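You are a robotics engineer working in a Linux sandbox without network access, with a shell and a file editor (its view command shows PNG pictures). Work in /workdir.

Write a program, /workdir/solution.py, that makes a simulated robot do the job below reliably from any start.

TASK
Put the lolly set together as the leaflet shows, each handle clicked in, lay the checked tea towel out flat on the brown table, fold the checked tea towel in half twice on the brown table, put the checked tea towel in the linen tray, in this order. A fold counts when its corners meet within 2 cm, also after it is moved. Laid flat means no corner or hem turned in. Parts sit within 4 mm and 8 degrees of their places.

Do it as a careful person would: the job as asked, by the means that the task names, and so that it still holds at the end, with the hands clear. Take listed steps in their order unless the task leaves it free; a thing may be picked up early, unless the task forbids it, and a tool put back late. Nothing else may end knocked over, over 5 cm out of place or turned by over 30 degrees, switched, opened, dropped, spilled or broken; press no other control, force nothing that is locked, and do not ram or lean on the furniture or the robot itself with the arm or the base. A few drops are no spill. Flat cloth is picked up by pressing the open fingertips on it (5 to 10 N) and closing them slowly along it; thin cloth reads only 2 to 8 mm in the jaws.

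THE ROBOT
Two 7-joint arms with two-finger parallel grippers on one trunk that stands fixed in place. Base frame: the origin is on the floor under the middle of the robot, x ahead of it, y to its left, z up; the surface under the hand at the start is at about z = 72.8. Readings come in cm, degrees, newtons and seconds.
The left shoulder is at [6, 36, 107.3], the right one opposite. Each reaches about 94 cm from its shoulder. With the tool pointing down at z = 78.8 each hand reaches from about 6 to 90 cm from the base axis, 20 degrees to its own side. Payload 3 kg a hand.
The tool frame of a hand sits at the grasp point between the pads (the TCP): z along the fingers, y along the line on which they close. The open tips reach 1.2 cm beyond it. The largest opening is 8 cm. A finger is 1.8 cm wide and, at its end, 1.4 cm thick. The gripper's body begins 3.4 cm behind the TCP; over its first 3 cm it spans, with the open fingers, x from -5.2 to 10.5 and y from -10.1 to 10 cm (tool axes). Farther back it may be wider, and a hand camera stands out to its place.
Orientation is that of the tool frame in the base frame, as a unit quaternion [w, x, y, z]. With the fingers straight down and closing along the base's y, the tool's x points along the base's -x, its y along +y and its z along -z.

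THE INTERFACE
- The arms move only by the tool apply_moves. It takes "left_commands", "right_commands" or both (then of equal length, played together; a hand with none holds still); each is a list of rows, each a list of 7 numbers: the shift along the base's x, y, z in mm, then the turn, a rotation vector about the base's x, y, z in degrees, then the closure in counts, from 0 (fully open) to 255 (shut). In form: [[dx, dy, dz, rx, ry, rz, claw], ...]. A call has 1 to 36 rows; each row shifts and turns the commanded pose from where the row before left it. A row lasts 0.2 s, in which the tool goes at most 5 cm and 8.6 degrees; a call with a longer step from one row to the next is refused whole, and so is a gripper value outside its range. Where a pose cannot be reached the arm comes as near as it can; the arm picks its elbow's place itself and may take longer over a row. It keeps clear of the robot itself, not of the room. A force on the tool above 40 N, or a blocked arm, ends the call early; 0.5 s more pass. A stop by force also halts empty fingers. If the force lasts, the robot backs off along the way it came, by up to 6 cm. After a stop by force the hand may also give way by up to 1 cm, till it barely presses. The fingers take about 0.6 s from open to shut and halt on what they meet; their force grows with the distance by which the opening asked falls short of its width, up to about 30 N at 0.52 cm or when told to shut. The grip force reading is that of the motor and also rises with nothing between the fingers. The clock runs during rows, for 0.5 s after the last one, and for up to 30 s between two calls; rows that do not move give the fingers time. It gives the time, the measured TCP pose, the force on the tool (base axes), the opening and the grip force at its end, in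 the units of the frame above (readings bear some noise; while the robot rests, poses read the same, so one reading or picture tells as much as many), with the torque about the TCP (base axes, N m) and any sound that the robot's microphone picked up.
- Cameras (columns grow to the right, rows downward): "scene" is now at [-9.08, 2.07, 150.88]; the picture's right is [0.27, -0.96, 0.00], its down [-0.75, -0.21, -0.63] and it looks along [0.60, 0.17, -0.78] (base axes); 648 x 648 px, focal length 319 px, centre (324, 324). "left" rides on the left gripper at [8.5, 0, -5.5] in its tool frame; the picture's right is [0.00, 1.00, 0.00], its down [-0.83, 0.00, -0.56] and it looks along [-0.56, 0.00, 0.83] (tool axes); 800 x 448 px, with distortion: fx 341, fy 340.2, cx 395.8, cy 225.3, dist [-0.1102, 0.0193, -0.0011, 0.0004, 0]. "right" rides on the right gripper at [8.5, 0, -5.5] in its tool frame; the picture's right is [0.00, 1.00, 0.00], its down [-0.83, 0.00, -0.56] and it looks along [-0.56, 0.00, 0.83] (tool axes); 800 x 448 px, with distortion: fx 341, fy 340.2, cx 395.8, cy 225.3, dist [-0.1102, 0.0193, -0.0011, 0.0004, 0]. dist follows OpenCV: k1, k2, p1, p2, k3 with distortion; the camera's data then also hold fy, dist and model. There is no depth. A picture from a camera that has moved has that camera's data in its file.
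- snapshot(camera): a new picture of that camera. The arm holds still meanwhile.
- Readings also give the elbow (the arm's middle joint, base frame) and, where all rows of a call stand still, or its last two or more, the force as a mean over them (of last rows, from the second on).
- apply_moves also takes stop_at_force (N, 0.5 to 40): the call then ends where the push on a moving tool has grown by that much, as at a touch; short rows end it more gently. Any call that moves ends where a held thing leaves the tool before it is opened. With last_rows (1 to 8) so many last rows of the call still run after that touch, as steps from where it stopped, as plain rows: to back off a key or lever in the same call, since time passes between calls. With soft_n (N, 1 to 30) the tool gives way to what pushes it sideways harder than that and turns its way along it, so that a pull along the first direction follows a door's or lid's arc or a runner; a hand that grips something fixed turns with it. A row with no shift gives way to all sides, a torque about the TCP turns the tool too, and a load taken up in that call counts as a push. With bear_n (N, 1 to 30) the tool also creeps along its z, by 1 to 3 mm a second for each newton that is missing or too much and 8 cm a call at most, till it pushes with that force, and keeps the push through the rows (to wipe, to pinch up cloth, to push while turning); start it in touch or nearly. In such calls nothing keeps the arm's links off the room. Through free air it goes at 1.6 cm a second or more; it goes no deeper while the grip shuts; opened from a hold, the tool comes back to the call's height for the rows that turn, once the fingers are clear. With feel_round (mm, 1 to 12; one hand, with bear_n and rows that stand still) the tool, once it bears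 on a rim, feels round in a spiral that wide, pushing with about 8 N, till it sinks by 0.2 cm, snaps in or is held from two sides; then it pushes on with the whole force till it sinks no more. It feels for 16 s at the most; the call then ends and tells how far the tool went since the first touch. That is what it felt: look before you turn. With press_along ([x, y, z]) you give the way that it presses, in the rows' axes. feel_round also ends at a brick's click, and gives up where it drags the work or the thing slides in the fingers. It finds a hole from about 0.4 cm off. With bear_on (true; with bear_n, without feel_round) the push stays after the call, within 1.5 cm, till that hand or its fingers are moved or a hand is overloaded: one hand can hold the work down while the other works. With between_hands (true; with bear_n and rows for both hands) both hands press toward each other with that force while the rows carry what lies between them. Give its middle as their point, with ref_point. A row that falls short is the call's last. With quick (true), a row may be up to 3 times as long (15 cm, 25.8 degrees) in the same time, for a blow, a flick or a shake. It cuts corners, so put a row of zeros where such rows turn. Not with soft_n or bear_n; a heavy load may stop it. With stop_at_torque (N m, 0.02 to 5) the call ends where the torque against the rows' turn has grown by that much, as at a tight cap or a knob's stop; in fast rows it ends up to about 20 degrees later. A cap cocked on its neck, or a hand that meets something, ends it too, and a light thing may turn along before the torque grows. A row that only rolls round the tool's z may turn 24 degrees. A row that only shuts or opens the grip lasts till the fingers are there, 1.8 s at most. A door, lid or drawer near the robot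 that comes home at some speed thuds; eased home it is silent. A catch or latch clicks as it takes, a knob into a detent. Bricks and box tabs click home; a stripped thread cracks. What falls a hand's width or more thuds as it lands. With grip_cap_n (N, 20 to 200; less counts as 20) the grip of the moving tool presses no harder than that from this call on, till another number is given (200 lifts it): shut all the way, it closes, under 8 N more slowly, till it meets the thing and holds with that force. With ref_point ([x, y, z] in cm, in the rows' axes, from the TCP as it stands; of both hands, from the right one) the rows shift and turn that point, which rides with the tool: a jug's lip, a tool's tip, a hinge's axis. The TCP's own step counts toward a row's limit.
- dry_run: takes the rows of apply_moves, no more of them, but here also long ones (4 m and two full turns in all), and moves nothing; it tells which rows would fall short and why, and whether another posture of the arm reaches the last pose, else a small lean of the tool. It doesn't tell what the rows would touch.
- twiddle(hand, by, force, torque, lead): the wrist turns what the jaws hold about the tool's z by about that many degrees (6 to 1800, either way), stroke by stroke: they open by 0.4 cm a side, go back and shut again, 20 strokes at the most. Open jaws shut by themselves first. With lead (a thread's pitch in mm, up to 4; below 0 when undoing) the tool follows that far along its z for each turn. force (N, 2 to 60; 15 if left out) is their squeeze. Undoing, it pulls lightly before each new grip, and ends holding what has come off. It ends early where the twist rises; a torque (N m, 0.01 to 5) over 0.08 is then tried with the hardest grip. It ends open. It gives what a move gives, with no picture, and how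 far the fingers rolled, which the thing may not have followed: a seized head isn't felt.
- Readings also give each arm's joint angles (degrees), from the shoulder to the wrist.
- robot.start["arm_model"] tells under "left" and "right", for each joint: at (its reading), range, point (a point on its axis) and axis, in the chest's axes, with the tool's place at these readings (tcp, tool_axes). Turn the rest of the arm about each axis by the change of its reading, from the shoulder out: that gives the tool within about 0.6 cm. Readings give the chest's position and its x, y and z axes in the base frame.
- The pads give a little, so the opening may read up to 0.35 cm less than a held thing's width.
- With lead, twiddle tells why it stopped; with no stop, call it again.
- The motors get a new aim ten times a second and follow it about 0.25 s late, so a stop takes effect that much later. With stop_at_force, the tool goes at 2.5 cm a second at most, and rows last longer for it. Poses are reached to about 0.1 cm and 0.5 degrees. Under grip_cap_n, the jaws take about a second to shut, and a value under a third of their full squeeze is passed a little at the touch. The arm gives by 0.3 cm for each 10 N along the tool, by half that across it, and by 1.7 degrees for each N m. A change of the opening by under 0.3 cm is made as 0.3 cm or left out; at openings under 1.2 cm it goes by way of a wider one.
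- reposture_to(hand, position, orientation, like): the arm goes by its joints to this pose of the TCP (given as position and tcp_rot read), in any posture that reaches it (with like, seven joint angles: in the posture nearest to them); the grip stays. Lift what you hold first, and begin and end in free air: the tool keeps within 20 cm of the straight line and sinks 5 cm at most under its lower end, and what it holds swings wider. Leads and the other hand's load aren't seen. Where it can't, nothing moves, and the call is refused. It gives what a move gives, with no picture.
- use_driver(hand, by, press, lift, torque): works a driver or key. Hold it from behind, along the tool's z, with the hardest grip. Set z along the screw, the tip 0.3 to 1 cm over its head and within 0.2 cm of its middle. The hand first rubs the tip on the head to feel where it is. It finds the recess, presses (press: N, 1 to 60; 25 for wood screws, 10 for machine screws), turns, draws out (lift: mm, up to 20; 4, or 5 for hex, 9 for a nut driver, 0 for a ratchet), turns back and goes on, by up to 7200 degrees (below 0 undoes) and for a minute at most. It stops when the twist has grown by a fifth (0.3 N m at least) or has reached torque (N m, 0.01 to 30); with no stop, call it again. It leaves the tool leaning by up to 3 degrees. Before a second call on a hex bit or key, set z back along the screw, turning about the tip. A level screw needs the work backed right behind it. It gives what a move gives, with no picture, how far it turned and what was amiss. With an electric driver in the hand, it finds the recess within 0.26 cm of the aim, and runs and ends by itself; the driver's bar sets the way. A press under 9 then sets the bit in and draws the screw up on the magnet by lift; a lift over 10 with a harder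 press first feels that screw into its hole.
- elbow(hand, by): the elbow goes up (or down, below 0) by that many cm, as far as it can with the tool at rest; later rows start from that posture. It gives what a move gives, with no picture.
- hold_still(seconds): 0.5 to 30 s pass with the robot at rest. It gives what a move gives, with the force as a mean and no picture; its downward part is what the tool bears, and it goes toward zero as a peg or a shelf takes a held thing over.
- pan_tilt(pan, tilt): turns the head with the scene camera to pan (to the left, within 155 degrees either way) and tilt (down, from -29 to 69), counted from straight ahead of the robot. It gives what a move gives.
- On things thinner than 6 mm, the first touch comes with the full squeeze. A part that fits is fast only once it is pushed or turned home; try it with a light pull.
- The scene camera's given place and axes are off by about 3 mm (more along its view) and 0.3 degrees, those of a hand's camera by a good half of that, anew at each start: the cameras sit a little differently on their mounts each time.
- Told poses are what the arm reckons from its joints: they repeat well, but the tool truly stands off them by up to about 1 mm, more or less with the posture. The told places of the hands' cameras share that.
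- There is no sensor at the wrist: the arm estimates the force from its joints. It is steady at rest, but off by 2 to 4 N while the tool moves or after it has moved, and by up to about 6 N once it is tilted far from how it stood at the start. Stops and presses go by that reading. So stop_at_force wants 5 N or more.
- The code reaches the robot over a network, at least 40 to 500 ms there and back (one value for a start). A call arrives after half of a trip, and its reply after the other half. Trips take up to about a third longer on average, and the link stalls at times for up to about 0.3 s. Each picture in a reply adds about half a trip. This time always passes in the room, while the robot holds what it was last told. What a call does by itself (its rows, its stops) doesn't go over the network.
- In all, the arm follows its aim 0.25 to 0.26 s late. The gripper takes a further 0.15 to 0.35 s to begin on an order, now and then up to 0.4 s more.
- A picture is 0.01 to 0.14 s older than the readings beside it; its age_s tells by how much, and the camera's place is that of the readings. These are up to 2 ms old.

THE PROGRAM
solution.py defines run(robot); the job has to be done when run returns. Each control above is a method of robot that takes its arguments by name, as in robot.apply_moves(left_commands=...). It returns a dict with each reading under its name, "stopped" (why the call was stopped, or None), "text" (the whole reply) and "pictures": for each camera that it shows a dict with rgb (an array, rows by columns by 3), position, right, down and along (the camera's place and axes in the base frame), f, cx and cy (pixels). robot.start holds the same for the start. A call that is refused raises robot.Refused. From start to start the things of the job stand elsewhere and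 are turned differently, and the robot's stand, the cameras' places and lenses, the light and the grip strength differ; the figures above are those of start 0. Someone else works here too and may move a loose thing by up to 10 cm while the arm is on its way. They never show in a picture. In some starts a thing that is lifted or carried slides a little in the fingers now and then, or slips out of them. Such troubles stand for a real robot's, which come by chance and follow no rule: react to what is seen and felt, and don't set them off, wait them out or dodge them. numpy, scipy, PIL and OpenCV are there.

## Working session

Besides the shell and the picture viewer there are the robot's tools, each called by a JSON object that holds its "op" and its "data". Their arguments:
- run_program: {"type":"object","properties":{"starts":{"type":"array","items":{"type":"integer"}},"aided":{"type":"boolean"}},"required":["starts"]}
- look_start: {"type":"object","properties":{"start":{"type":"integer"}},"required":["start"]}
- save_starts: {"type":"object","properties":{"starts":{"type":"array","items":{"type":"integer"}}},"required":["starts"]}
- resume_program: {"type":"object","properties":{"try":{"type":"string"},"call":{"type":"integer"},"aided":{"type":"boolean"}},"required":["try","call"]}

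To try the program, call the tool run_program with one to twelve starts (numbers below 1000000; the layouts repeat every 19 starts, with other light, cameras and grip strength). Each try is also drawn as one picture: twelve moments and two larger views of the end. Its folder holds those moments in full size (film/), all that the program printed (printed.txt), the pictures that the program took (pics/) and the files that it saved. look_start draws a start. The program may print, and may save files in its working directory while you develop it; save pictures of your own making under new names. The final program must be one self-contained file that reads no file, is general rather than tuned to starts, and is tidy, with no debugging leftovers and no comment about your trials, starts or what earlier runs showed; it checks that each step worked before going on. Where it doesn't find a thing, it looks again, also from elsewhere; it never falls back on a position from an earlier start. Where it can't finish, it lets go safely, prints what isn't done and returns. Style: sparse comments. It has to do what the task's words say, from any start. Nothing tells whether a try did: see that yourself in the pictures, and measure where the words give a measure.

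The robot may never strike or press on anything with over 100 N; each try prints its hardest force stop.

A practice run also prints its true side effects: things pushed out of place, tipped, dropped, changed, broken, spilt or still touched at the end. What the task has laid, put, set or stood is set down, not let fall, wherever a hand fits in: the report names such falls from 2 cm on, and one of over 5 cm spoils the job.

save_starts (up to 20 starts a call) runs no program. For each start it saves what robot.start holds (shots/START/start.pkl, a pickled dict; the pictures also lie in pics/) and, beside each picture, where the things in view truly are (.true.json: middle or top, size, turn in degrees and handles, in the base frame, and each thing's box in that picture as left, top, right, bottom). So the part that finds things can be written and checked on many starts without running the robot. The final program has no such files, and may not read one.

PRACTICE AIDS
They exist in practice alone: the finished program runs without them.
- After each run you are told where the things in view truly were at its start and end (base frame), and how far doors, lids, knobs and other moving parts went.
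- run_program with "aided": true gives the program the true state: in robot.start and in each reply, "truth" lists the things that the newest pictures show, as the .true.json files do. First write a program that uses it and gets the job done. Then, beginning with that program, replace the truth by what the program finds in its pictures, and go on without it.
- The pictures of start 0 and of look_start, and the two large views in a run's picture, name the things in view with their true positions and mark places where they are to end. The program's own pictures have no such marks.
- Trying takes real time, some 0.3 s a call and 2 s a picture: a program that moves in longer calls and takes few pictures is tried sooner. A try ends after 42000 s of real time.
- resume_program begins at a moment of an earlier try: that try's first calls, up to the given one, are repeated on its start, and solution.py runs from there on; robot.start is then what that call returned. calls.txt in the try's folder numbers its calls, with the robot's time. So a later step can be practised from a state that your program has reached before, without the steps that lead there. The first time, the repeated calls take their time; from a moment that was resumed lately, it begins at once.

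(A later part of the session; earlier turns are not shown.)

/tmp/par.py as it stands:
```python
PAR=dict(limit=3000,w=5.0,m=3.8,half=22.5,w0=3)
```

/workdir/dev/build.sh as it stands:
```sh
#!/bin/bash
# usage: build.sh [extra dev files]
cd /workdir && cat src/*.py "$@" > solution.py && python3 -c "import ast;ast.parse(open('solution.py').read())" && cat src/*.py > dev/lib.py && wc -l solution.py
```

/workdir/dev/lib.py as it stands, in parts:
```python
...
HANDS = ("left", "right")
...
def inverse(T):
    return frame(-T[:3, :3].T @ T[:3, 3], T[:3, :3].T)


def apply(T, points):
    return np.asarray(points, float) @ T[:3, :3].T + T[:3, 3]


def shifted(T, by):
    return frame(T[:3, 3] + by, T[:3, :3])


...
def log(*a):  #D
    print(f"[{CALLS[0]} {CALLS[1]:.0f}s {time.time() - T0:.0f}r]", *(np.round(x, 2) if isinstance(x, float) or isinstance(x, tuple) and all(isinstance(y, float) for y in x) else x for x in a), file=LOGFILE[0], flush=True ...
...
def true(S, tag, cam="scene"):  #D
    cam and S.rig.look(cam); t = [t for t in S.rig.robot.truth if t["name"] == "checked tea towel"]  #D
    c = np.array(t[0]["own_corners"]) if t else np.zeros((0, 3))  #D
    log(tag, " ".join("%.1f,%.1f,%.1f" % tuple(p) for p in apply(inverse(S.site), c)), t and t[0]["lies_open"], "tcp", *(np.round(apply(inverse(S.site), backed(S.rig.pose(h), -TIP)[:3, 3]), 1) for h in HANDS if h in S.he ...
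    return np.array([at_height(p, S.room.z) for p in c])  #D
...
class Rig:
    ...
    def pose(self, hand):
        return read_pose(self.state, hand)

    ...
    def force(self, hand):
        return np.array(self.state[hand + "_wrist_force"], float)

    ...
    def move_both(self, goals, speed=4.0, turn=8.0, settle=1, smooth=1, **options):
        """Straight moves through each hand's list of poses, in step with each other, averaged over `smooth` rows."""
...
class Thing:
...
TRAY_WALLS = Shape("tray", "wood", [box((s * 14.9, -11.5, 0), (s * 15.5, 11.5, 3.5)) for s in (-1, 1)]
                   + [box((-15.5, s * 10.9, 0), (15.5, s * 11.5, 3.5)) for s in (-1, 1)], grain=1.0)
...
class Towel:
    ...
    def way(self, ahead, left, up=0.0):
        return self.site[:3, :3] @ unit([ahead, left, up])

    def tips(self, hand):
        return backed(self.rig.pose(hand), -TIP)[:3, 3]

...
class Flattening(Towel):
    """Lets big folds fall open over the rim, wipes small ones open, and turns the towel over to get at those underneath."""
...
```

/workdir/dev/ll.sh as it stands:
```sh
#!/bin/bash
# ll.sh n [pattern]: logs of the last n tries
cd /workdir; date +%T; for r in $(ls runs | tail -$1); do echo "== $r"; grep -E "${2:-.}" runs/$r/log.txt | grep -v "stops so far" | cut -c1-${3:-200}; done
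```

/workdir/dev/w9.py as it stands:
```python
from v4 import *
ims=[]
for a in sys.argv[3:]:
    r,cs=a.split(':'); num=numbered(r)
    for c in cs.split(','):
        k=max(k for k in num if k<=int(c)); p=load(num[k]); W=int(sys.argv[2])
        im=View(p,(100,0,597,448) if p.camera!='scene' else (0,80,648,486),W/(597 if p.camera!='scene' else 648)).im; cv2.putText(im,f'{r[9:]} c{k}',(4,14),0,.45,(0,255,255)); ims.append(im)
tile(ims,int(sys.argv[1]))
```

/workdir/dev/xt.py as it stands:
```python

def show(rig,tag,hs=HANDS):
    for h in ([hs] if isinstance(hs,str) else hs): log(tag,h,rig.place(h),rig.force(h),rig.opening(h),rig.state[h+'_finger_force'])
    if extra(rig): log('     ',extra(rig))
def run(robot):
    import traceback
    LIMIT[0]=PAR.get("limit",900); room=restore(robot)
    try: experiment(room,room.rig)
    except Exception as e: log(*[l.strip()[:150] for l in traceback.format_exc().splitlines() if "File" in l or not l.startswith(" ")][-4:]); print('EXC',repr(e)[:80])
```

```bash
cd /workdir && for s in 12 13 14 15; do echo "== $s"; sed -n '/fold options/,/FOLD1/p' runs/099_start$s/log.txt | cut -c1-230; done; cd dev; python3 w9.py 2 600 099_start13:441,443 099_start14:472,474 099_start15:453,455
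```

```text
== 12
[428 1054s 1721r] fold options [1.7  1.96 2.01 2.06 2.   2.3   inf 2.18 2.2   inf  inf 3.35] [0.87 1.91]
[428 1054s 1721r] place [3.92 8.63] 72
[436 1100s 1790r] pinch left right w [6.5 6.5] touch [0.19 0.2 ] lean [(12, 0), (0, 0)] [0.24, 0.22]
[439 1109s 1813r] up 1 -23.2,-15.5,3.7 10.4,-25.2,3.5 11.6,-25.0,3.4 -22.4,-15.8,3.8 03:0.9(0.9,-0.3,0.1) 12:1.2(1.2,0.2,-0.1) [0.24, 0.22]
[450 1142s 1876r] measured -13.1,15.6 20.6,5.4 13.8,-19.0 -20.7,-8.7 sides [35.2  25.34 36.04 25.51] lacks [-0.76 -0.67  0.55  0.21] | -20.6,-8.6,0.2 13.5,-18.8,0.1 14.5,-18.3,0.1 -20.0,-8.0,0.2 0.51 tcp
[450 1142s 1876r] FOLD1 -20.6,-8.6,0.2 13.5,-18.8,0.1 14.5,-18.3,0.1 -20.0,-8.0,0.2 03:0.9(0.6,0.6,0.0) 12:1.1(0.9,0.6,0.0) [5.96, 6.0]
== 13
[421 959s 1682r] fold options [1.18 1.35 1.42 1.79 1.48 1.52 1.79 1.73 1.79 1.82 1.85 2.28 2.81 2.99 3.03 3.44 3.18 3.22 3.4  3.41 3.49 3.5  3.55 3.96] [0.66 1.78]
[421 959s 1682r] place [10.49 -3.86] -60
[428 998s 1728r]    SPIKE stopped in row 15 (right hand): the held thing left the tool; the commanded pose
[430 1004s 1744r] pinch left right w [6.5 6.5] touch [0.12 0.19] lean [(0, 0), (12, 0)] [0.26, 0.31]
[433 1014s 1769r] up 1 -21.3,12.7,3.4 8.6,31.3,1.5 9.6,32.5,5.3 -20.4,13.4,5.0 03:2.0(1.0,0.7,1.6) 12:4.1(1.0,1.2,3.8) [0.26, 0.31]
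[444 1045s 1806r] measured 26.4,2.7 -3.4,-14.9 -17.6,6.6 12.6,26.6 sides [34.62 25.75 36.27 27.55] lacks [-0.43  0.43  0.09  0.93] | -17.7,6.5,0.2 12.2,26.0,-0.0 15.0,23.4,-0.0 -16.0,5.8,0.4 0.53 tcp
[444 1045s 1806r] FOLD1 -17.7,6.5,0.2 12.2,26.0,-0.0 15.0,23.4,-0.0 -16.0,5.8,0.4 03:1.8(1.6,-0.7,0.2) 12:3.8(2.7,-2.6,0.0) [6.03, 6.03]
== 14
[453 971s 1627r] fold options [1.06 1.2  1.05 1.11 1.21 1.2  1.45 1.45 1.72 1.67 1.94 2.18] [0.49 1.34]
[453 971s 1627r] place [ 7.93 10.39] 60
[461 1002s 1667r] pinch left right w [6.5 6.5] touch [0.17 0.2 ] lean [(12, 0), (0, 0)] [0.23, 0.21]
[464 1010s 1692r] up 1 -23.8,-7.1,5.5 6.6,-25.2,5.3 9.1,-24.8,3.4 -22.4,-8.2,1.8 03:4.1(1.5,-1.1,-3.7) 12:3.1(2.5,0.4,-1.9) [0.23, 0.21]
[475 1041s 1732r] measured -6.9,22.0 23.3,4.4 12.1,-18.9 -20.6,-1.9 sides [34.95 25.87 36.88 27.57] lacks [ 0.41 -0.58  0.2   1.26] | -19.3,1.5,0.5 11.5,-16.5,0.2 12.0,-18.9,0.0 -19.5,-2.4,0.0 0.54 tcp
[475 1041s 1732r] FOLD1 -19.3,1.5,0.5 11.5,-16.5,0.2 12.0,-18.9,0.0 -19.5,-2.4,0.0 03:3.8(-0.2,-3.8,-0.5) 12:2.5(0.5,-2.5,-0.2) [5.95, 5.98]
== 15
[433 1049s 1659r] fold options [2.88 3.03 3.31 3.23 3.35 3.51 3.49 3.53 3.66 3.75 3.83 3.64 1.49 1.63 1.91 1.87 1.94 2.17 2.08 2.13 2.25 2.42 2.42 2.23] [0.64 1.43]
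[433 1049s 1659r] place [2.13 3.95] 69
[440 1090s 1706r]    SPIKE stopped in row 16 (left hand): the held thing left the tool; the commanded pose 
[442 1092s 1713r] pinch left right w [6.5 6.5] touch [0.16 0.18] lean [(12, 0), (12, 0)] [0.26, 0.24]
[445 1102s 1741r] up 1 -27.8,-17.6,6.4 4.9,-30.0,3.4 7.3,-29.8,3.8 -25.7,-19.4,3.6 03:4.0(2.1,-1.9,-2.8) 12:2.4(2.4,0.2,0.4) [0.25, 0.24]
[456 1134s 1787r] measured -15.1,12.9 19.2,0.2 10.6,-24.2 -24.0,-10.7 sides [36.6  25.89 37.15 25.18] lacks [ 0.63 -0.39  1.14  1.3 ] | -23.9,-8.5,0.1 8.5,-23.3,0.2 11.5,-22.8,0.1 -22.1,-11.6,0.1 0.52 tcp
[456 1134s 1787r] FOLD1 -23.9,-8.5,0.1 8.5,-23.3,0.2 11.5,-22.8,0.1 -22.1,-11.6,0.1 03:3.6(1.8,-3.1,0.0) 12:3.1(3.1,0.6,-0.1) [6.05, 6.04]
```

View /workdir/dev/a.png

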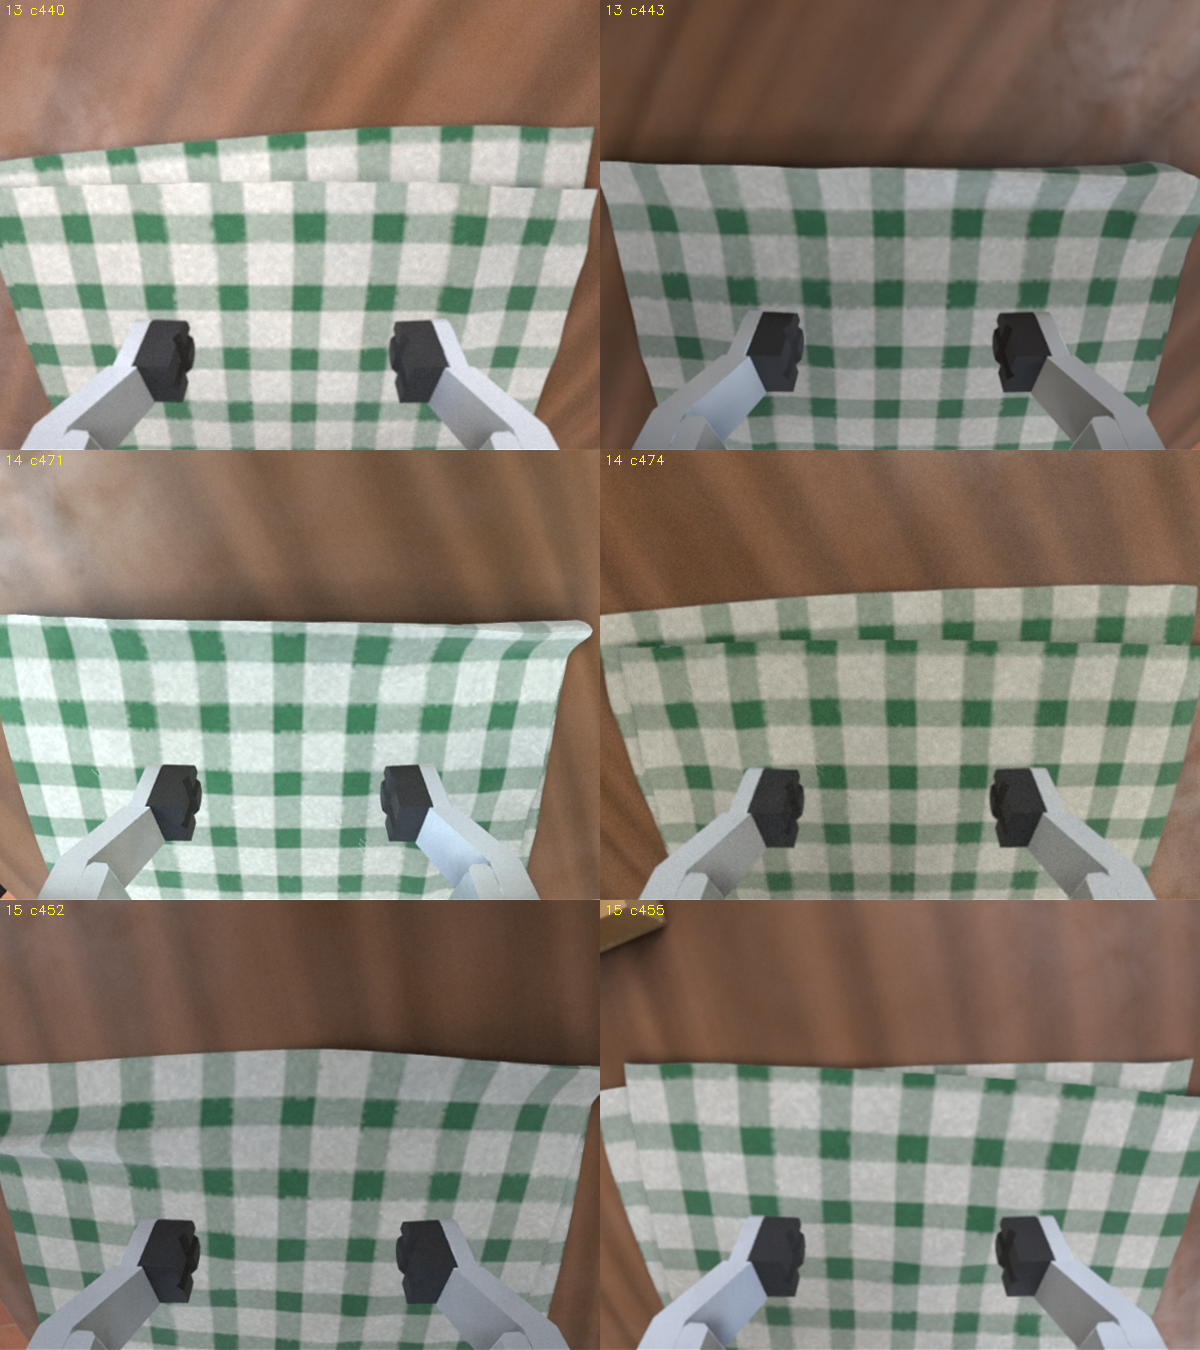

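```bash
cd /workdir/dev && cat bx.sh ctx.py; ls -t x*.py | head -5; cat $(ls -t x*.py | head -1); cat /tmp/ctx.py | cut -c1-220 | tail -32; cat ed.py; grep -n "FOLD_BIAS\|HALF_DROP\|^LONG\|^HALF\|^TIP\|^OPEN" ../src/0*.py ../src/1*.py
```

```text
#!/bin/bash
# bx.sh xfile "params"
cd /workdir/dev; echo "PAR=dict($2)" > /tmp/par.py; ./build.sh /tmp/ctx.py /tmp/par.py dev/xt.py dev/$1.py >/dev/null
# usage: ctx.py RUNGLOB...  -> writes /tmp/ctx.py with restore(robot); context chosen by the scene camera's focal length
from tools import *
def plain(x):
    if isinstance(x,np.ndarray): return ('nd',x.shape,np.round(x,6).ravel().tolist())
    if isinstance(x,dict): return {k:plain(v) for k,v in x.items()}
    if isinstance(x,(list,tuple)): return type(x)(plain(v) for v in x)
    if isinstance(x,np.generic): return x.item()
    return x
C={}
for r in sys.argv[1:]:
    fs=glob.glob(rundir(r)+'/pics/*_scene.json'); j=json.load(open(fs[0])); k=json.load(open(glob.glob(rundir(r)+'/pics/*_left.json')[0]))
    C[(j['f'],k['f'],k['cx'])]=plain(load_room(r).d)
print(list(C))
open('/tmp/ctx.py','w').write(f'''
CTX={C!r}
def restore(robot):
    def un(x):
        if isinstance(x,tuple) and len(x)==3 and x[0]=='nd': return np.array(x[2]).reshape(x[1])
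        if isinstance(x,dict): return {{k:un(v) for k,v in x.items()}}
        if isinstance(x,(list,tuple)): return type(x)(un(v) for v in x)
        return x
    robot=Spy(robot); a,b=(robot.snapshot(camera=c)["pictures"][c] for c in ("scene","left"))
    d=un(CTX[min(CTX,key=lambda k:norm(np.subtract(k,(a['f'],b['f'],b['cx']))))])
    rig=Rig.__new__(Rig); rig.robot=robot; rig.arms={{h:Arm(d['start'],h) for h in HANDS}}
    rig.mounts,rig.mount_errors=d['mounts'],d['errors']; rig.rest()
    rig.asked={{h:0.0 if rig.state[h+'_finger_force']>10 else rig.opening(h) for h in HANDS}}
    SH={{s.name:s for s in (MOULD,HANDLE,FUNNEL,STAND,BLOCK,TRAY,LEAFLET,TABLE)}}
    room=Room(rig); t=lambda x:None if x is None else Thing(SH[x[0]],x[1])
    for k in ("table","tray","leaflet","stand","block"): setattr(room,k,t(d[k]))
    room.loose=[t(x) for x in d['loose']]; room.seated={{k:t(x) for k,x in d['seated'].items()}}; room.heap=d['heap']; room.felt=True
    robot.start=d['start']; dump(room,'room0.pkl')
    return room
''')
xj.py
xj1.py
xi.py
xi1.py
xi0.py
def sheet(S,tag=""):
    outline = S.overview(); pose, length, width, dents = outline.sheet()
    c=true(S, f"SHEET {outline.area/LONG/SHORT:.2f} {tag} {length:.1f} {width:.1f} corners {dents[:, 0]} hems {dents[:, 4:-4].max(1)} |", None)
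    if len(c): log("   true sides", sides_of(c))
    return outline, apply(pose, np.sign(CORNERS) * [width / 2, length / 2, 0])
def touch(S, grips):
    room, rig, (_, plan) = S.room, S.rig, S.pinch_plan(grips)
    if plan is None: raise Failure("the hands cannot get at the towel")
    return touch_plan(S, plan, grips)
def touch_plan(S, plan, grips):
    room, rig = S.room, S.rig
    rig.asked.update({hand: grip[2] for hand, grip in grips.items()})
    room.travel({h: shifted(s.tool, 5 * Z) for h, s in plan.items()}, {h: s.joints for h, s in plan.items()})
    rig.move_both({h: shifted(s.tool, 1.3 * Z) for h, s in plan.items()}, speed=0.5, settle=0, stop_at_force=7)
    for hand, stance in plan.items():
        rig.probe(hand, shifted(stance.tool, -0.6 * Z), 0.16, 6)
    log("touch", *(f"{h} {rig.place(h)[2] - s.tool[2, 3]:.2f} {rig.force(h)} lean {angle_between(s.tool[:3, 2], -Z):.0f}" for h, s in plan.items()))
    return plan
def splay(S, hand, spot, ridge, w0=3.0, f=4):
    rig = S.rig; S.room.park([OTHER[hand]])
    touch(S, {hand: (spot, ridge, w0)})
    rows = []
    for rig.asked[hand] in [w0, w0, *np.linspace(w0, OPEN, 10), OPEN, OPEN]: rows.append(rig.row(hand))
    st = rig.send({hand: rows}, bear_n=f, press_along=[0, 0, -1])
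    log("splay", hand, st, rig.force(hand), S.tips(hand)[2] - S.room.z)
    rig.move(hand, shifted(rig.pose(hand), 5 * Z), speed=1.5)
def wipe(S, hand, end, way, length=13, f=2, width=0.0, far=32):
    rig, other = S.rig, OTHER[hand]
    grips = {other: (end - far * way, -way, 0.0), hand: (end, way, width)}
    _, plan = S.pinch_plan(grips)
    if plan is None: return log("no plan")
    plan[hand].tool = shifted(plan[hand].tool, -length * way)
    touch_plan(S, plan, grips)
    rig.send({other: [rig.row(other)] * 4}, bear_n=12, bear_on=True, press_along=[0, 0, -1])
    goal = shifted(rig.pose(hand), length * way)
    for share in (0.5, 1):
        st = rig.move(hand, blend(rig.pose(hand), goal, share), speed=0.7, settle=0, bear_n=f, press_along=[0, 0, -1])
        log("wipe", hand, st, rig.force(hand), rig.force(other), S.tips(hand)[2] - S.room.z)
    rig.move_both({h: shifted(rig.pose(h), 5 * Z) for h in HANDS}, speed=1.5)
def peek(S, hand, tip, inward, tag):
    S.close_view(hand, tip + 3 * inward, inward, 20); true(S, "PEEK " + tag, None)
def slide(S, pose, by):
    rig = S.rig
    touch(S, {h: (apply(pose, [0, 14 * SIDE[h], 0]), pose[:3, 0], 0.0) for h in HANDS})
    rig.move_both({h: shifted(rig.pose(h), by) for h in HANDS}, speed=0.8, settle=2, bear_n=4, press_along=[0, 0, -1])
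    rig.move_both({h: shifted(rig.pose(h), 5 * Z) for h in HANDS}, speed=1.5)
    return shifted(pose, by)
def ridge(S, half, *stops):
    return {h: [(S.at(ahead, SIDE[h] * half, height), S.way(0, -SIDE[h])) for ahead, height in stops] for h in HANDS}
def flip(S, pose):
    rig, m, half = S.rig, PAR.get("m", 2.5), PAR.get("half", 20)
    S.pinch({h: (apply(pose, [SHORT / 2 - m, half * SIDE[h], 0]), -SIDE[h] * pose[:3, 1], PAR.get("w", 2.0)) for h in HANDS})
    true(S, "PEEK held", "right")
    S.carry(ridge(S, half - 0.2, (-2, 12), (-12, 36), (18, 38), (22, 34)), speed=2.5, smooth=3); rig.rest(1.5)
    true(S, f"PEEK up {rig.force('left')} {rig.force('right')}")
    S.carry(ridge(S, half - 0.2, (14, 28), (-11, 5), (-16, 0.6)), speed=2.5, smooth=3)
    true(S, "PEEK laid", "right")
    S.release(HANDS, 3.0)
def skim(S, hand, start, way, length, lift=0.08, width=0.0):
    rig = S.rig
    touch(S, {hand: (start, way, width)})
    tool = shifted(rig.pose(hand), lift * Z)
    st = rig.move(hand, [tool, tool, shifted(tool, length / 2 * way)], speed=0.7, settle=0)
    true(S, f"PEEK mid {st} {rig.force(hand)} {S.tips(hand)[2] - S.room.z:.2f}", hand)
    st = rig.move(hand, shifted(tool, length * way), speed=0.7, settle=1)
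    rig.move(hand, shifted(tool, length * way + 6 * Z), speed=1.5)
    true(S, f"PEEK after {st}", hand)
def experiment(room,rig):
    S=Spreading(room); room.tray=Thing(TRAY_WALLS,room.tray.pose)
    outline, corners = sheet(S); pose = outline.sheet()[0]
    pose = slide(S, pose, (S.edge - 4 + SHORT / 2 - apply(inverse(S.site), pose[:3, 3])[0]) * S.way(1, 0))
    flip(S, pose)
    outline, corners = sheet(S); pose = outline.sheet()[0]
    for left, lift in ((22, 0.1), (-22, 0.2), (12, 0.1), (-12, 0.2), (0, 0.1)):
        hand = "left" if left > 0 else "right"; room.park([OTHER[hand]]); inward = pose[:3, 0]
        try: skim(S, hand, apply(pose, [-SHORT / 2 + 9, left, 0]), -inward, 14, lift)
        except Failure as t: log(t)
    sheet(S)

CTX={(262.9, 341.0, 395.8): {'table': ('table', ('nd', (4, 4), [0.983255, -0.182236, 0.0, 36.899599, 0.182236, 0.983255, 0.0, 5.313391, 0.0, 0.0, 1.0, 72.31, 0.0, 0.0, 0.0, 1.0])), 'tray': ('tray', ('nd', (4, 4), [0.9944
def restore(robot):
    def un(x):
        if isinstance(x,tuple) and len(x)==3 and x[0]=='nd': return np.array(x[2]).reshape(x[1])
        if isinstance(x,dict): return {k:un(v) for k,v in x.items()}
        if isinstance(x,(list,tuple)): return type(x)(un(v) for v in x)
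        return x
    robot=Spy(robot); a,b=(robot.snapshot(camera=c)["pictures"][c] for c in ("scene","left"))
    d=un(CTX[min(CTX,key=lambda k:norm(np.subtract(k,(a['f'],b['f'],b['cx']))))])
    rig=Rig.__new__(Rig); rig.robot=robot; rig.arms={h:Arm(d['start'],h) for h in HANDS}
    rig.mounts,rig.mount_errors=d['mounts'],d['errors']; rig.rest()
    rig.asked={h:0.0 if rig.state[h+'_finger_force']>10 else rig.opening(h) for h in HANDS}
    SH={s.name:s for s in (MOULD,HANDLE,FUNNEL,STAND,BLOCK,TRAY,LEAFLET,TABLE)}
    room=Room(rig); t=lambda x:None if x is None else Thing(SH[x[0]],x[1])
    for k in ("table","tray","leaflet","stand","block"): setattr(room,k,t(d[k]))
    room.loose=[t(x) for x in d['loose']]; room.seated={k:t(x) for k,x in d['seated'].items()}; room.heap=d['heap']; room.felt=True
    robot.start=d['start']; dump(room,'room0.pkl')
    return room
def sub(f,a,b,n=1):
    f='/workdir/src/'+f
    import glob; f=glob.glob(f+'*')[0]
    s=open(f).read(); assert s.count(a)>=1,(f,a); assert n!=1 or s.count(a)==1,('many',f,a)
    open(f,'w').write(s.replace(a,b))
def between(f,a,b,new):
    import glob; f=glob.glob('/workdir/src/'+f+'*')[0]
    s=open(f).read(); i=s.index(a); j=s.index(b,i+1) if b else len(s)
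    open(f,'w').write(s[:i]+new+s[j:])
../src/00_core.py:19:OPEN = 8.0
../src/00_core.py:20:TIP = 1.2
../src/12_models.py:26:LONG, SHORT = 51.4, 35.4
../src/12_models.py:33:HALF = np.sign(CORNERS) * [LONG / 4, SHORT / 2, 0] + (2.5 - LONG / 4) * X
../src/12_models.py:34:HALF_DROP, FOLD_BIAS = 23.5, 0.3
```

```bash
cd /workdir/dev && cat xt.py; python3 ctx.py 099_start3 099_start12 099_start13 099_start14 099_start15 099_start9 099_start10 099_start5
cat > y1.py <<'E'
def experiment(room,rig):
    S=Flattening(room); room.tray=Thing(TRAY_WALLS,room.tray.pose); rig.asked.update(left=0.0,right=0.0)
    def st(tag):
        log(tag, *(f"{h[0]} {apply(inverse(S.site), S.tips(h))} F{rig.force(h)} T{np.array(rig.state[h+'_wrist_torque'])}" for h in HANDS), (rig.state["stopped"] or "")[:90])
    st("start")
    for k in range(8):
        rig.move_both({h: shifted(rig.pose(h), 1.0*S.way(1,0)) for h in HANDS}, speed=0.5, settle=2, bear_n=3, press_along=[0,0,-1]); st("step")
        if k in (3,7): true(S,"T","left")
    rig.move_both({h: shifted(rig.pose(h), 16*S.way(1,0)) for h in HANDS}, speed=0.8, settle=2, smooth=3, bear_n=3, press_along=[0,0,-1]); st("long"); true(S,"T")
    for f,v in ((3,0.8),(2,0.8),(4,0.8),(2,1.2),(1,0.8)):
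        for d in (-1,1):
            x=apply(inverse(S.site), S.tips("left"))[0]; goal=S.edge+(6 if d<0 else 30)
            rig.move_both({h: shifted(rig.pose(h), (goal-x)*S.way(1,0)) for h in HANDS}, speed=v, settle=2, smooth=3, bear_n=f, press_along=[0,0,-1]); st(f"f{f} v{v} d{d}"); true(S,"T")
E
./bx.sh y1 ""
```

```text
def show(rig,tag,hs=HANDS):
    for h in ([hs] if isinstance(hs,str) else hs): log(tag,h,rig.place(h),rig.force(h),rig.opening(h),rig.state[h+'_finger_force'])
    if extra(rig): log('     ',extra(rig))
def run(robot):
    import traceback
    LIMIT[0]=PAR.get("limit",900); room=restore(robot)
    try: experiment(room,room.rig)
    except Exception as e: log(*[l.strip()[:150] for l in traceback.format_exc().splitlines() if "File" in l or not l.startswith(" ")][-4:]); print('EXC',repr(e)[:80])
[(262.9, 341.0, 395.8), (249.1, 341.0, 395.8), (331.0, 341.0, 395.8), (246.7, 341.0, 395.8), (322.3, 341.0, 395.8), (297.1, 341.0, 395.8), (308.9, 341.0, 395.8), (283.0, 341.0, 395.8)]
```

{"op": "resume_program", "data": {"try": "099_start3", "call": 408, "aided": true}}

```text
start 3: the program crashed; ended at 978 s after 0 calls; force stops 0; side effects: du towel is still touched; picture: runs/100_start3/film.png
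truly, at the start (base frame, cm): lolly stand middle [63.0, -27.6, 74.4], turned -85.0 degrees; filling funnel middle [51.0, -14.8, 75.0], turned -75.0 degrees; lolly mould middle [49.4, -27.3, 75.9], turned -84.0 degrees; lolly mould middle [51.5, -33.3, 75.9], turned -75.0 degrees; lolly mould middle [51.5, -40.9, 75.9], turned -77.0 degrees; lolly handle middle [61.5, -1.7, 73.9], turned 158.0 degrees; lolly handle middle [60.4, -46.4, 73.9], turned 132.0 degrees; lolly handle middle [71.0, -12.3, 73.9], turned -178.0 degrees; checked tea towel middle [54.2, 15.1, 74.5], its own corners [[47.0, 10.7, 73.2], [54.8, 3.4, 72.3], [64.9, 24.6, 72.3], [46.8, 21.0, 74.9]], 21% lying open; brown table top [71.8, 11.7, 72.3], turned -79.0 degrees; tray top [53.4, 56.0, 72.9], turned -96.0 degrees; drying block middle [75.9, -26.7, 73.8], turned -79.0 degrees
truly, at the end (base frame, cm): lolly stand middle [63.0, -35.7, 74.4], turned -84.0 degrees; filling funnel middle [66.6, -35.3, 76.6], turned 61.0 degrees; lolly mould middle [60.8, -30.3, 76.7], turned 96.0 degrees; lolly mould middle [61.3, -35.8, 76.7], turned -84.0 degrees; lolly mould middle [61.8, -41.4, 76.7], turned -84.0 degrees; lolly handle middle [60.8, -30.3, 79.6], turned 96.0 degrees; lolly handle middle [61.8, -41.4, 79.6], turned 96.0 degrees; lolly handle middle [61.3, -35.8, 79.6], turned 96.0 degrees; checked tea towel middle [37.7, 6.2, 63.5], its own corners [[41.9, 33.1, 72.3], [30.0, 30.4, 48.0], [41.7, -19.0, 47.4], [51.3, -17.3, 72.5]], 33% lying open; brown table top [71.8, 11.7, 72.3], turned -79.0 degrees; tray top [53.4, 56.0, 72.9], turned -96.0 degrees; linen tray middle [53.4, 56.0, 74.0], turned -96.0 degrees; drying block middle [75.9, -26.7, 73.8], turned -79.0 degrees
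Traceback (most recent call last):
  File "solution.py", line 2787, in run
    LIMIT[0]=PAR.get("limit",900); room=restore(robot)
                                        ~~~~~~~^^^^^^^
  File "solution.py", line 2769, in restore
    robot=Spy(robot); a,b=(robot.snapshot(camera=c)["pictures"][c] for c in ("scene","left"))
                      ^^^
  File "solution.py", line 2769, in <genexpr>
    robot=Spy(robot); a,b=(robot.snapshot(camera=c)["pictures"][c] for c in ("scene","left"))
                           ~~~~~~~~~~~~~~^^^^^^^^^^
  File "solution.py", line 297, in call
    if time.time() - T0 > LIMIT[0]: raise TimeoutError  #D
                                    ^^^^^^^^^^^^^^^^^^
TimeoutError
```

```bash
cd /workdir/dev && sed -i 's/    LIMIT\[0\]=PAR.get("limit",900); room=restore(robot)/    global T0; LIMIT[0]=1e9; room=restore(robot); T0=time.time(); LIMIT[0]=PAR.get("limit",900)/' xt.py && ./bx.sh y1 ""
```

```text
(no output)
```

{"op": "resume_program", "data": {"try": "099_start3", "call": 408, "aided": true}}

```text
start 3: the program ran to its end; ended at 1042 s after 35 calls; force stops 4, the hardest at 50 N; side effects: du towel on the floor; picture: runs/101_start3/film.png
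truly, at the start (base frame, cm): lolly stand middle [63.0, -27.6, 74.4], turned -85.0 degrees; filling funnel middle [51.0, -14.8, 75.0], turned -75.0 degrees; lolly mould middle [49.4, -27.3, 75.9], turned -84.0 degrees; lolly mould middle [51.5, -33.3, 75.9], turned -75.0 degrees; lolly mould middle [51.5, -40.9, 75.9], turned -77.0 degrees; lolly handle middle [61.5, -1.7, 73.9], turned 158.0 degrees; lolly handle middle [60.4, -46.4, 73.9], turned 132.0 degrees; lolly handle middle [71.0, -12.3, 73.9], turned -178.0 degrees; checked tea towel middle [54.2, 15.1, 74.5], its own corners [[47.0, 10.7, 73.2], [54.8, 3.4, 72.3], [64.9, 24.6, 72.3], [46.8, 21.0, 74.9]], 21% lying open; brown table top [71.8, 11.7, 72.3], turned -79.0 degrees; tray top [53.4, 56.0, 72.9], turned -96.0 degrees; drying block middle [75.9, -26.7, 73.8], turned -79.0 degrees
truly, at the end (base frame, cm): lolly stand middle [63.0, -35.7, 74.4], turned -84.0 degrees; lolly mould middle [60.8, -30.3, 76.7], turned 96.0 degrees; lolly mould middle [61.3, -35.8, 76.7], turned -84.0 degrees; lolly mould middle [61.8, -41.4, 76.7], turned -84.0 degrees; lolly handle middle [61.8, -41.4, 79.6], turned 96.0 degrees; lolly handle middle [61.3, -35.8, 79.6], turned 96.0 degrees; checked tea towel middle [36.0, -1.3, 0.7], its own corners [[37.5, 26.6, 0.7], [32.9, 3.8, -0.7], [42.3, -27.3, -0.6], [25.1, -0.1, -0.7]], 20% lying open; brown table top [71.8, 11.7, 72.3], turned -79.0 degrees; tray top [53.4, 56.0, 72.9], turned -96.0 degrees; linen tray middle [53.4, 56.0, 74.0], turned -96.0 degrees
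```

```bash
cd /workdir/dev && ./ll.sh 1 . 260
```

```text
18:56:23
== 101_start3
[3 980s 0r] start l [-18.8   20.46   0.31] F[0.9 0.4 4.4] T[ 0.18 -0.03 -0.19] r [-15.86 -22.77   0.15] F[2.2 0.4 4.6] T[-0.16 -0.09  0.03] 
[4 982s 5r] step l [-17.87  20.47   0.32] F[-0.3 -0.3  3.7] T[ 0.25  0.12 -0.26] r [-15.01 -22.77   0.14] F[-2.7  0.7  7.6] T[-0.23 -0.11 -0.07] 
[5 984s 9r] step l [-16.96  20.47   0.35] F[ 1.  -0.2 -0.7] T[ 0.03  0.09 -0.21] r [-13.99 -22.81   0.15] F[-0.9  1.2  2.3] T[-0.1  -0.08 -0.02] 
[6 986s 13r] step l [-15.9   20.43   0.33] F[-1.6 -1.6  1.7] T[ 0.08 -0.13 -0.2 ] r [-13.07 -22.83   0.18] F[0.8 1.  2. ] T[-0.06  0.18  0.  ] 
[7 988s 16r] step l [-14.92  20.44   0.35] F[-0.6 -2.  -0.1] T[ 0.21 -0.02 -0.19] r [-12.02 -22.82   0.16] F[0.5 0.3 5.2] T[-0.14  0.06 -0.12] 
[8 988s 17r] T -12.7,24.7,-0.0 -26.9,23.0,-22.1 -21.2,-27.6,-21.4 -8.4,-26.2,0.6 0.42 tcp
[9 990s 22r] step l [-13.88  20.43   0.32] F[-0.7 -0.2  2.1] T[ 0.1   0.   -0.21] r [-10.98 -22.88   0.15] F[0.7 2.7 3. ] T[-0.32  0.15  0.  ] 
[10 992s 25r] step l [-12.87  20.43   0.32] F[ 0.1 -1.1  0.7] T[ 0.13  0.08 -0.13] r [-10.08 -22.85   0.18] F[1.6 0.8 1.6] T[-0.17  0.15 -0.08] 
[11 993s 29r] step l [-11.92  20.45   0.34] F[-0.7  0.1  4.5] T[-0.04 -0.07 -0.18] r [ -9.06 -22.87   0.17] F[2.4 0.4 2.7] T[-0.29  0.37  0.12] 
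[12 995s 33r] step l [-10.96  20.38   0.35] F[-0.8 -0.5  2.4] T[ 0.13 -0.22 -0.03] r [ -8.1  -22.88   0.15] F[1.6 1.4 3.5] T[-0.19  0.14  0.03] 
[13 995s 34r] T -8.7,24.7,-0.0 -26.1,23.1,-18.2 -21.7,-27.7,-17.9 -4.9,-26.3,0.5 0.52 tcp
[14 1001s 47r] long l [ 5.22 20.4   0.37] F[ 0.  -0.1  3.2] T[ 0.04 -0.17 -0.17] r [  8.04 -22.91   0.16] F[0.6 0.1 3.4] T[-0.12  0.2  -0.05] 
[15 1001s 48r] T 7.5,24.7,-0.0 -27.9,22.1,-1.0 -24.2,-29.1,-0.8 11.1,-26.3,0.3 0.97 tcp
[16 1009s 68r] f3 v0.8 d-1 l [-17.59  20.49   0.3 ] F[-1.2 -2.   7.7] T[ 0.13 -0.05 -0.19] r [-14.8  -22.84   0.14] F[1.8 0.1 4.1] T[0.03 0.03 0.  ] 
[17 1009s 69r] T -15.4,24.8,-0.0 -25.9,23.0,-17.8 -22.5,-27.1,-17.8 -11.8,-26.3,0.7 0.32 tcp
[18 1017s 92r] f3 v0.8 d1 l [ 6.38 20.4   0.33] F[-1.3 -1.4  3.7] T[ 0.31  0.01 -0.23] r [  9.28 -22.87   0.17] F[2.4 1.8 2.2] T[-0.18  0.21  0.02] 
[19 1017s 94r] T 7.1,24.5,-0.0 -28.0,23.2,-1.5 -23.9,-27.9,-3.5 9.3,-26.3,-0.0 0.95 tcp
[20 1025s 118r] f2 v0.8 d-1 l [-17.47  20.54   0.33] F[ 2.5 -1.5  2.2] T[ 0.22  0.16 -0.27] r [-14.59 -22.77   0.15] F[1.2 1.2 2.4] T[-0.04 -0.02 -0.09] 
[21 1025s 119r] T -16.9,24.6,-0.0 -26.5,24.5,-15.8 -23.4,-23.3,-21.8 -14.4,-26.0,0.1 0.3 tcp
[22 1028s 128r] f2 v0.8 d1 l [-11.49  20.61   0.18] F[ 0.3 -0.5 -2. ] T[-0.03  0.16 -0.03] r [ -8.59 -22.73   0.16] F[2.1 0.9 0.4] T[-0.23  0.13 -0.17] stopped in row 10 (left hand): the force on the tool passed its limit at 43 N (the reading
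[23 1028s 130r] T -20.0,18.8,-71.6 -27.6,-3.2,-73.0 -22.3,-35.3,-72.9 -35.8,-6.1,-73.0 0.2 tcp
[24 1032s 132r] f4 v0.8 d-1 l [-17.27  20.56   0.15] F[3.  1.  3.9] T[ 0.28 -0.13 -0.02] r [-14.58 -22.74   0.01] F[3.4 1.2 4.1] T[-0.24  0.08 -0.02] 
[25 1032s 133r] T -20.0,18.8,-71.6 -27.6,-3.2,-73.0 -22.3,-35.3,-72.9 -35.8,-6.1,-73.0 0.2 tcp
[26 1034s 134r] f4 v0.8 d1 l [-17.24  20.55   0.17] F[0.7 0.6 1.5] T[ 0.12  0.14 -0.08] r [-14.39 -22.71  -0.01] F[-2.4  1.5  3.3] T[-0.17 -0.09 -0.19] stopped in row 3 (right hand): the force on the tool passed its limit at 50 N (the reading
[27 1034s 135r] T -20.0,18.8,-71.6 -27.6,-3.2,-73.0 -22.3,-35.3,-72.9 -35.8,-6.1,-73.0 0.2 tcp
[28 1036s 136r] f2 v1.2 d-1 l [-17.38  20.56   0.17] F[2.7 0.8 1.2] T[ 0.14  0.01 -0.2 ] r [-14.71 -22.79  -0.01] F[0.2 1.3 1.1] T[-0.12 -0.06 -0.06] 
[29 1036s 136r] T -20.0,18.8,-71.6 -27.6,-3.2,-73.0 -22.3,-35.3,-72.9 -35.8,-6.1,-73.0 0.2 tcp
[30 1038s 137r] f2 v1.2 d1 l [-16.74  20.57   0.16] F[0.3 0.  2.7] T[ 0.22  0.36 -0.06] r [-13.63 -22.71  -0.01] F[-5.1 -1.4 12.4] T[ 0.02  0.42 -0.11] stopped in row 4 (right hand): the force on the tool passed its limit at 40 N (the reading
[31 1038s 137r] T -20.0,18.8,-71.6 -27.6,-3.2,-73.0 -22.3,-35.3,-72.9 -35.8,-6.1,-73.0 0.2 tcp
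[32 1040s 138r] f1 v0.8 d-1 l [-17.41  20.55   0.17] F[ 0.4 -0.3  2. ] T[ 0.07  0.23 -0.17] r [-14.41 -22.71   0.01] F[1.  0.8 1.1] T[-0.01 -0.07 -0.09] 
[33 1040s 139r] T -20.0,18.8,-71.6 -27.6,-3.2,-73.0 -22.3,-35.3,-72.9 -35.8,-6.1,-73.0 0.2 tcp
[34 1042s 140r] f1 v0.8 d1 l [-16.42  20.61   0.19] F[ 0.1 -0.7 -1.3] T[ 0.13  0.09 -0.21] r [-13.25 -22.72   0.01] F[ 1.8  0.7 -0.6] T[-0.12  0.11 -0.06] stopped in row 4 (left hand): the force on the tool passed its limit at 50 N (the readings
[35 1042s 140r] T -20.0,18.8,-71.6 -27.6,-3.2,-73.0 -22.3,-35.3,-72.9 -35.8,-6.1,-73.0 0.2 tcp
```

```bash
cd /workdir/dev && python3 v4.py 4 420 "IRON" 099_start12 099_start13 099_start14 099_start15:0 099_start3 099_start5 099_start9 099_start10 099_start11 099_start6
```

```text
(no output)
```

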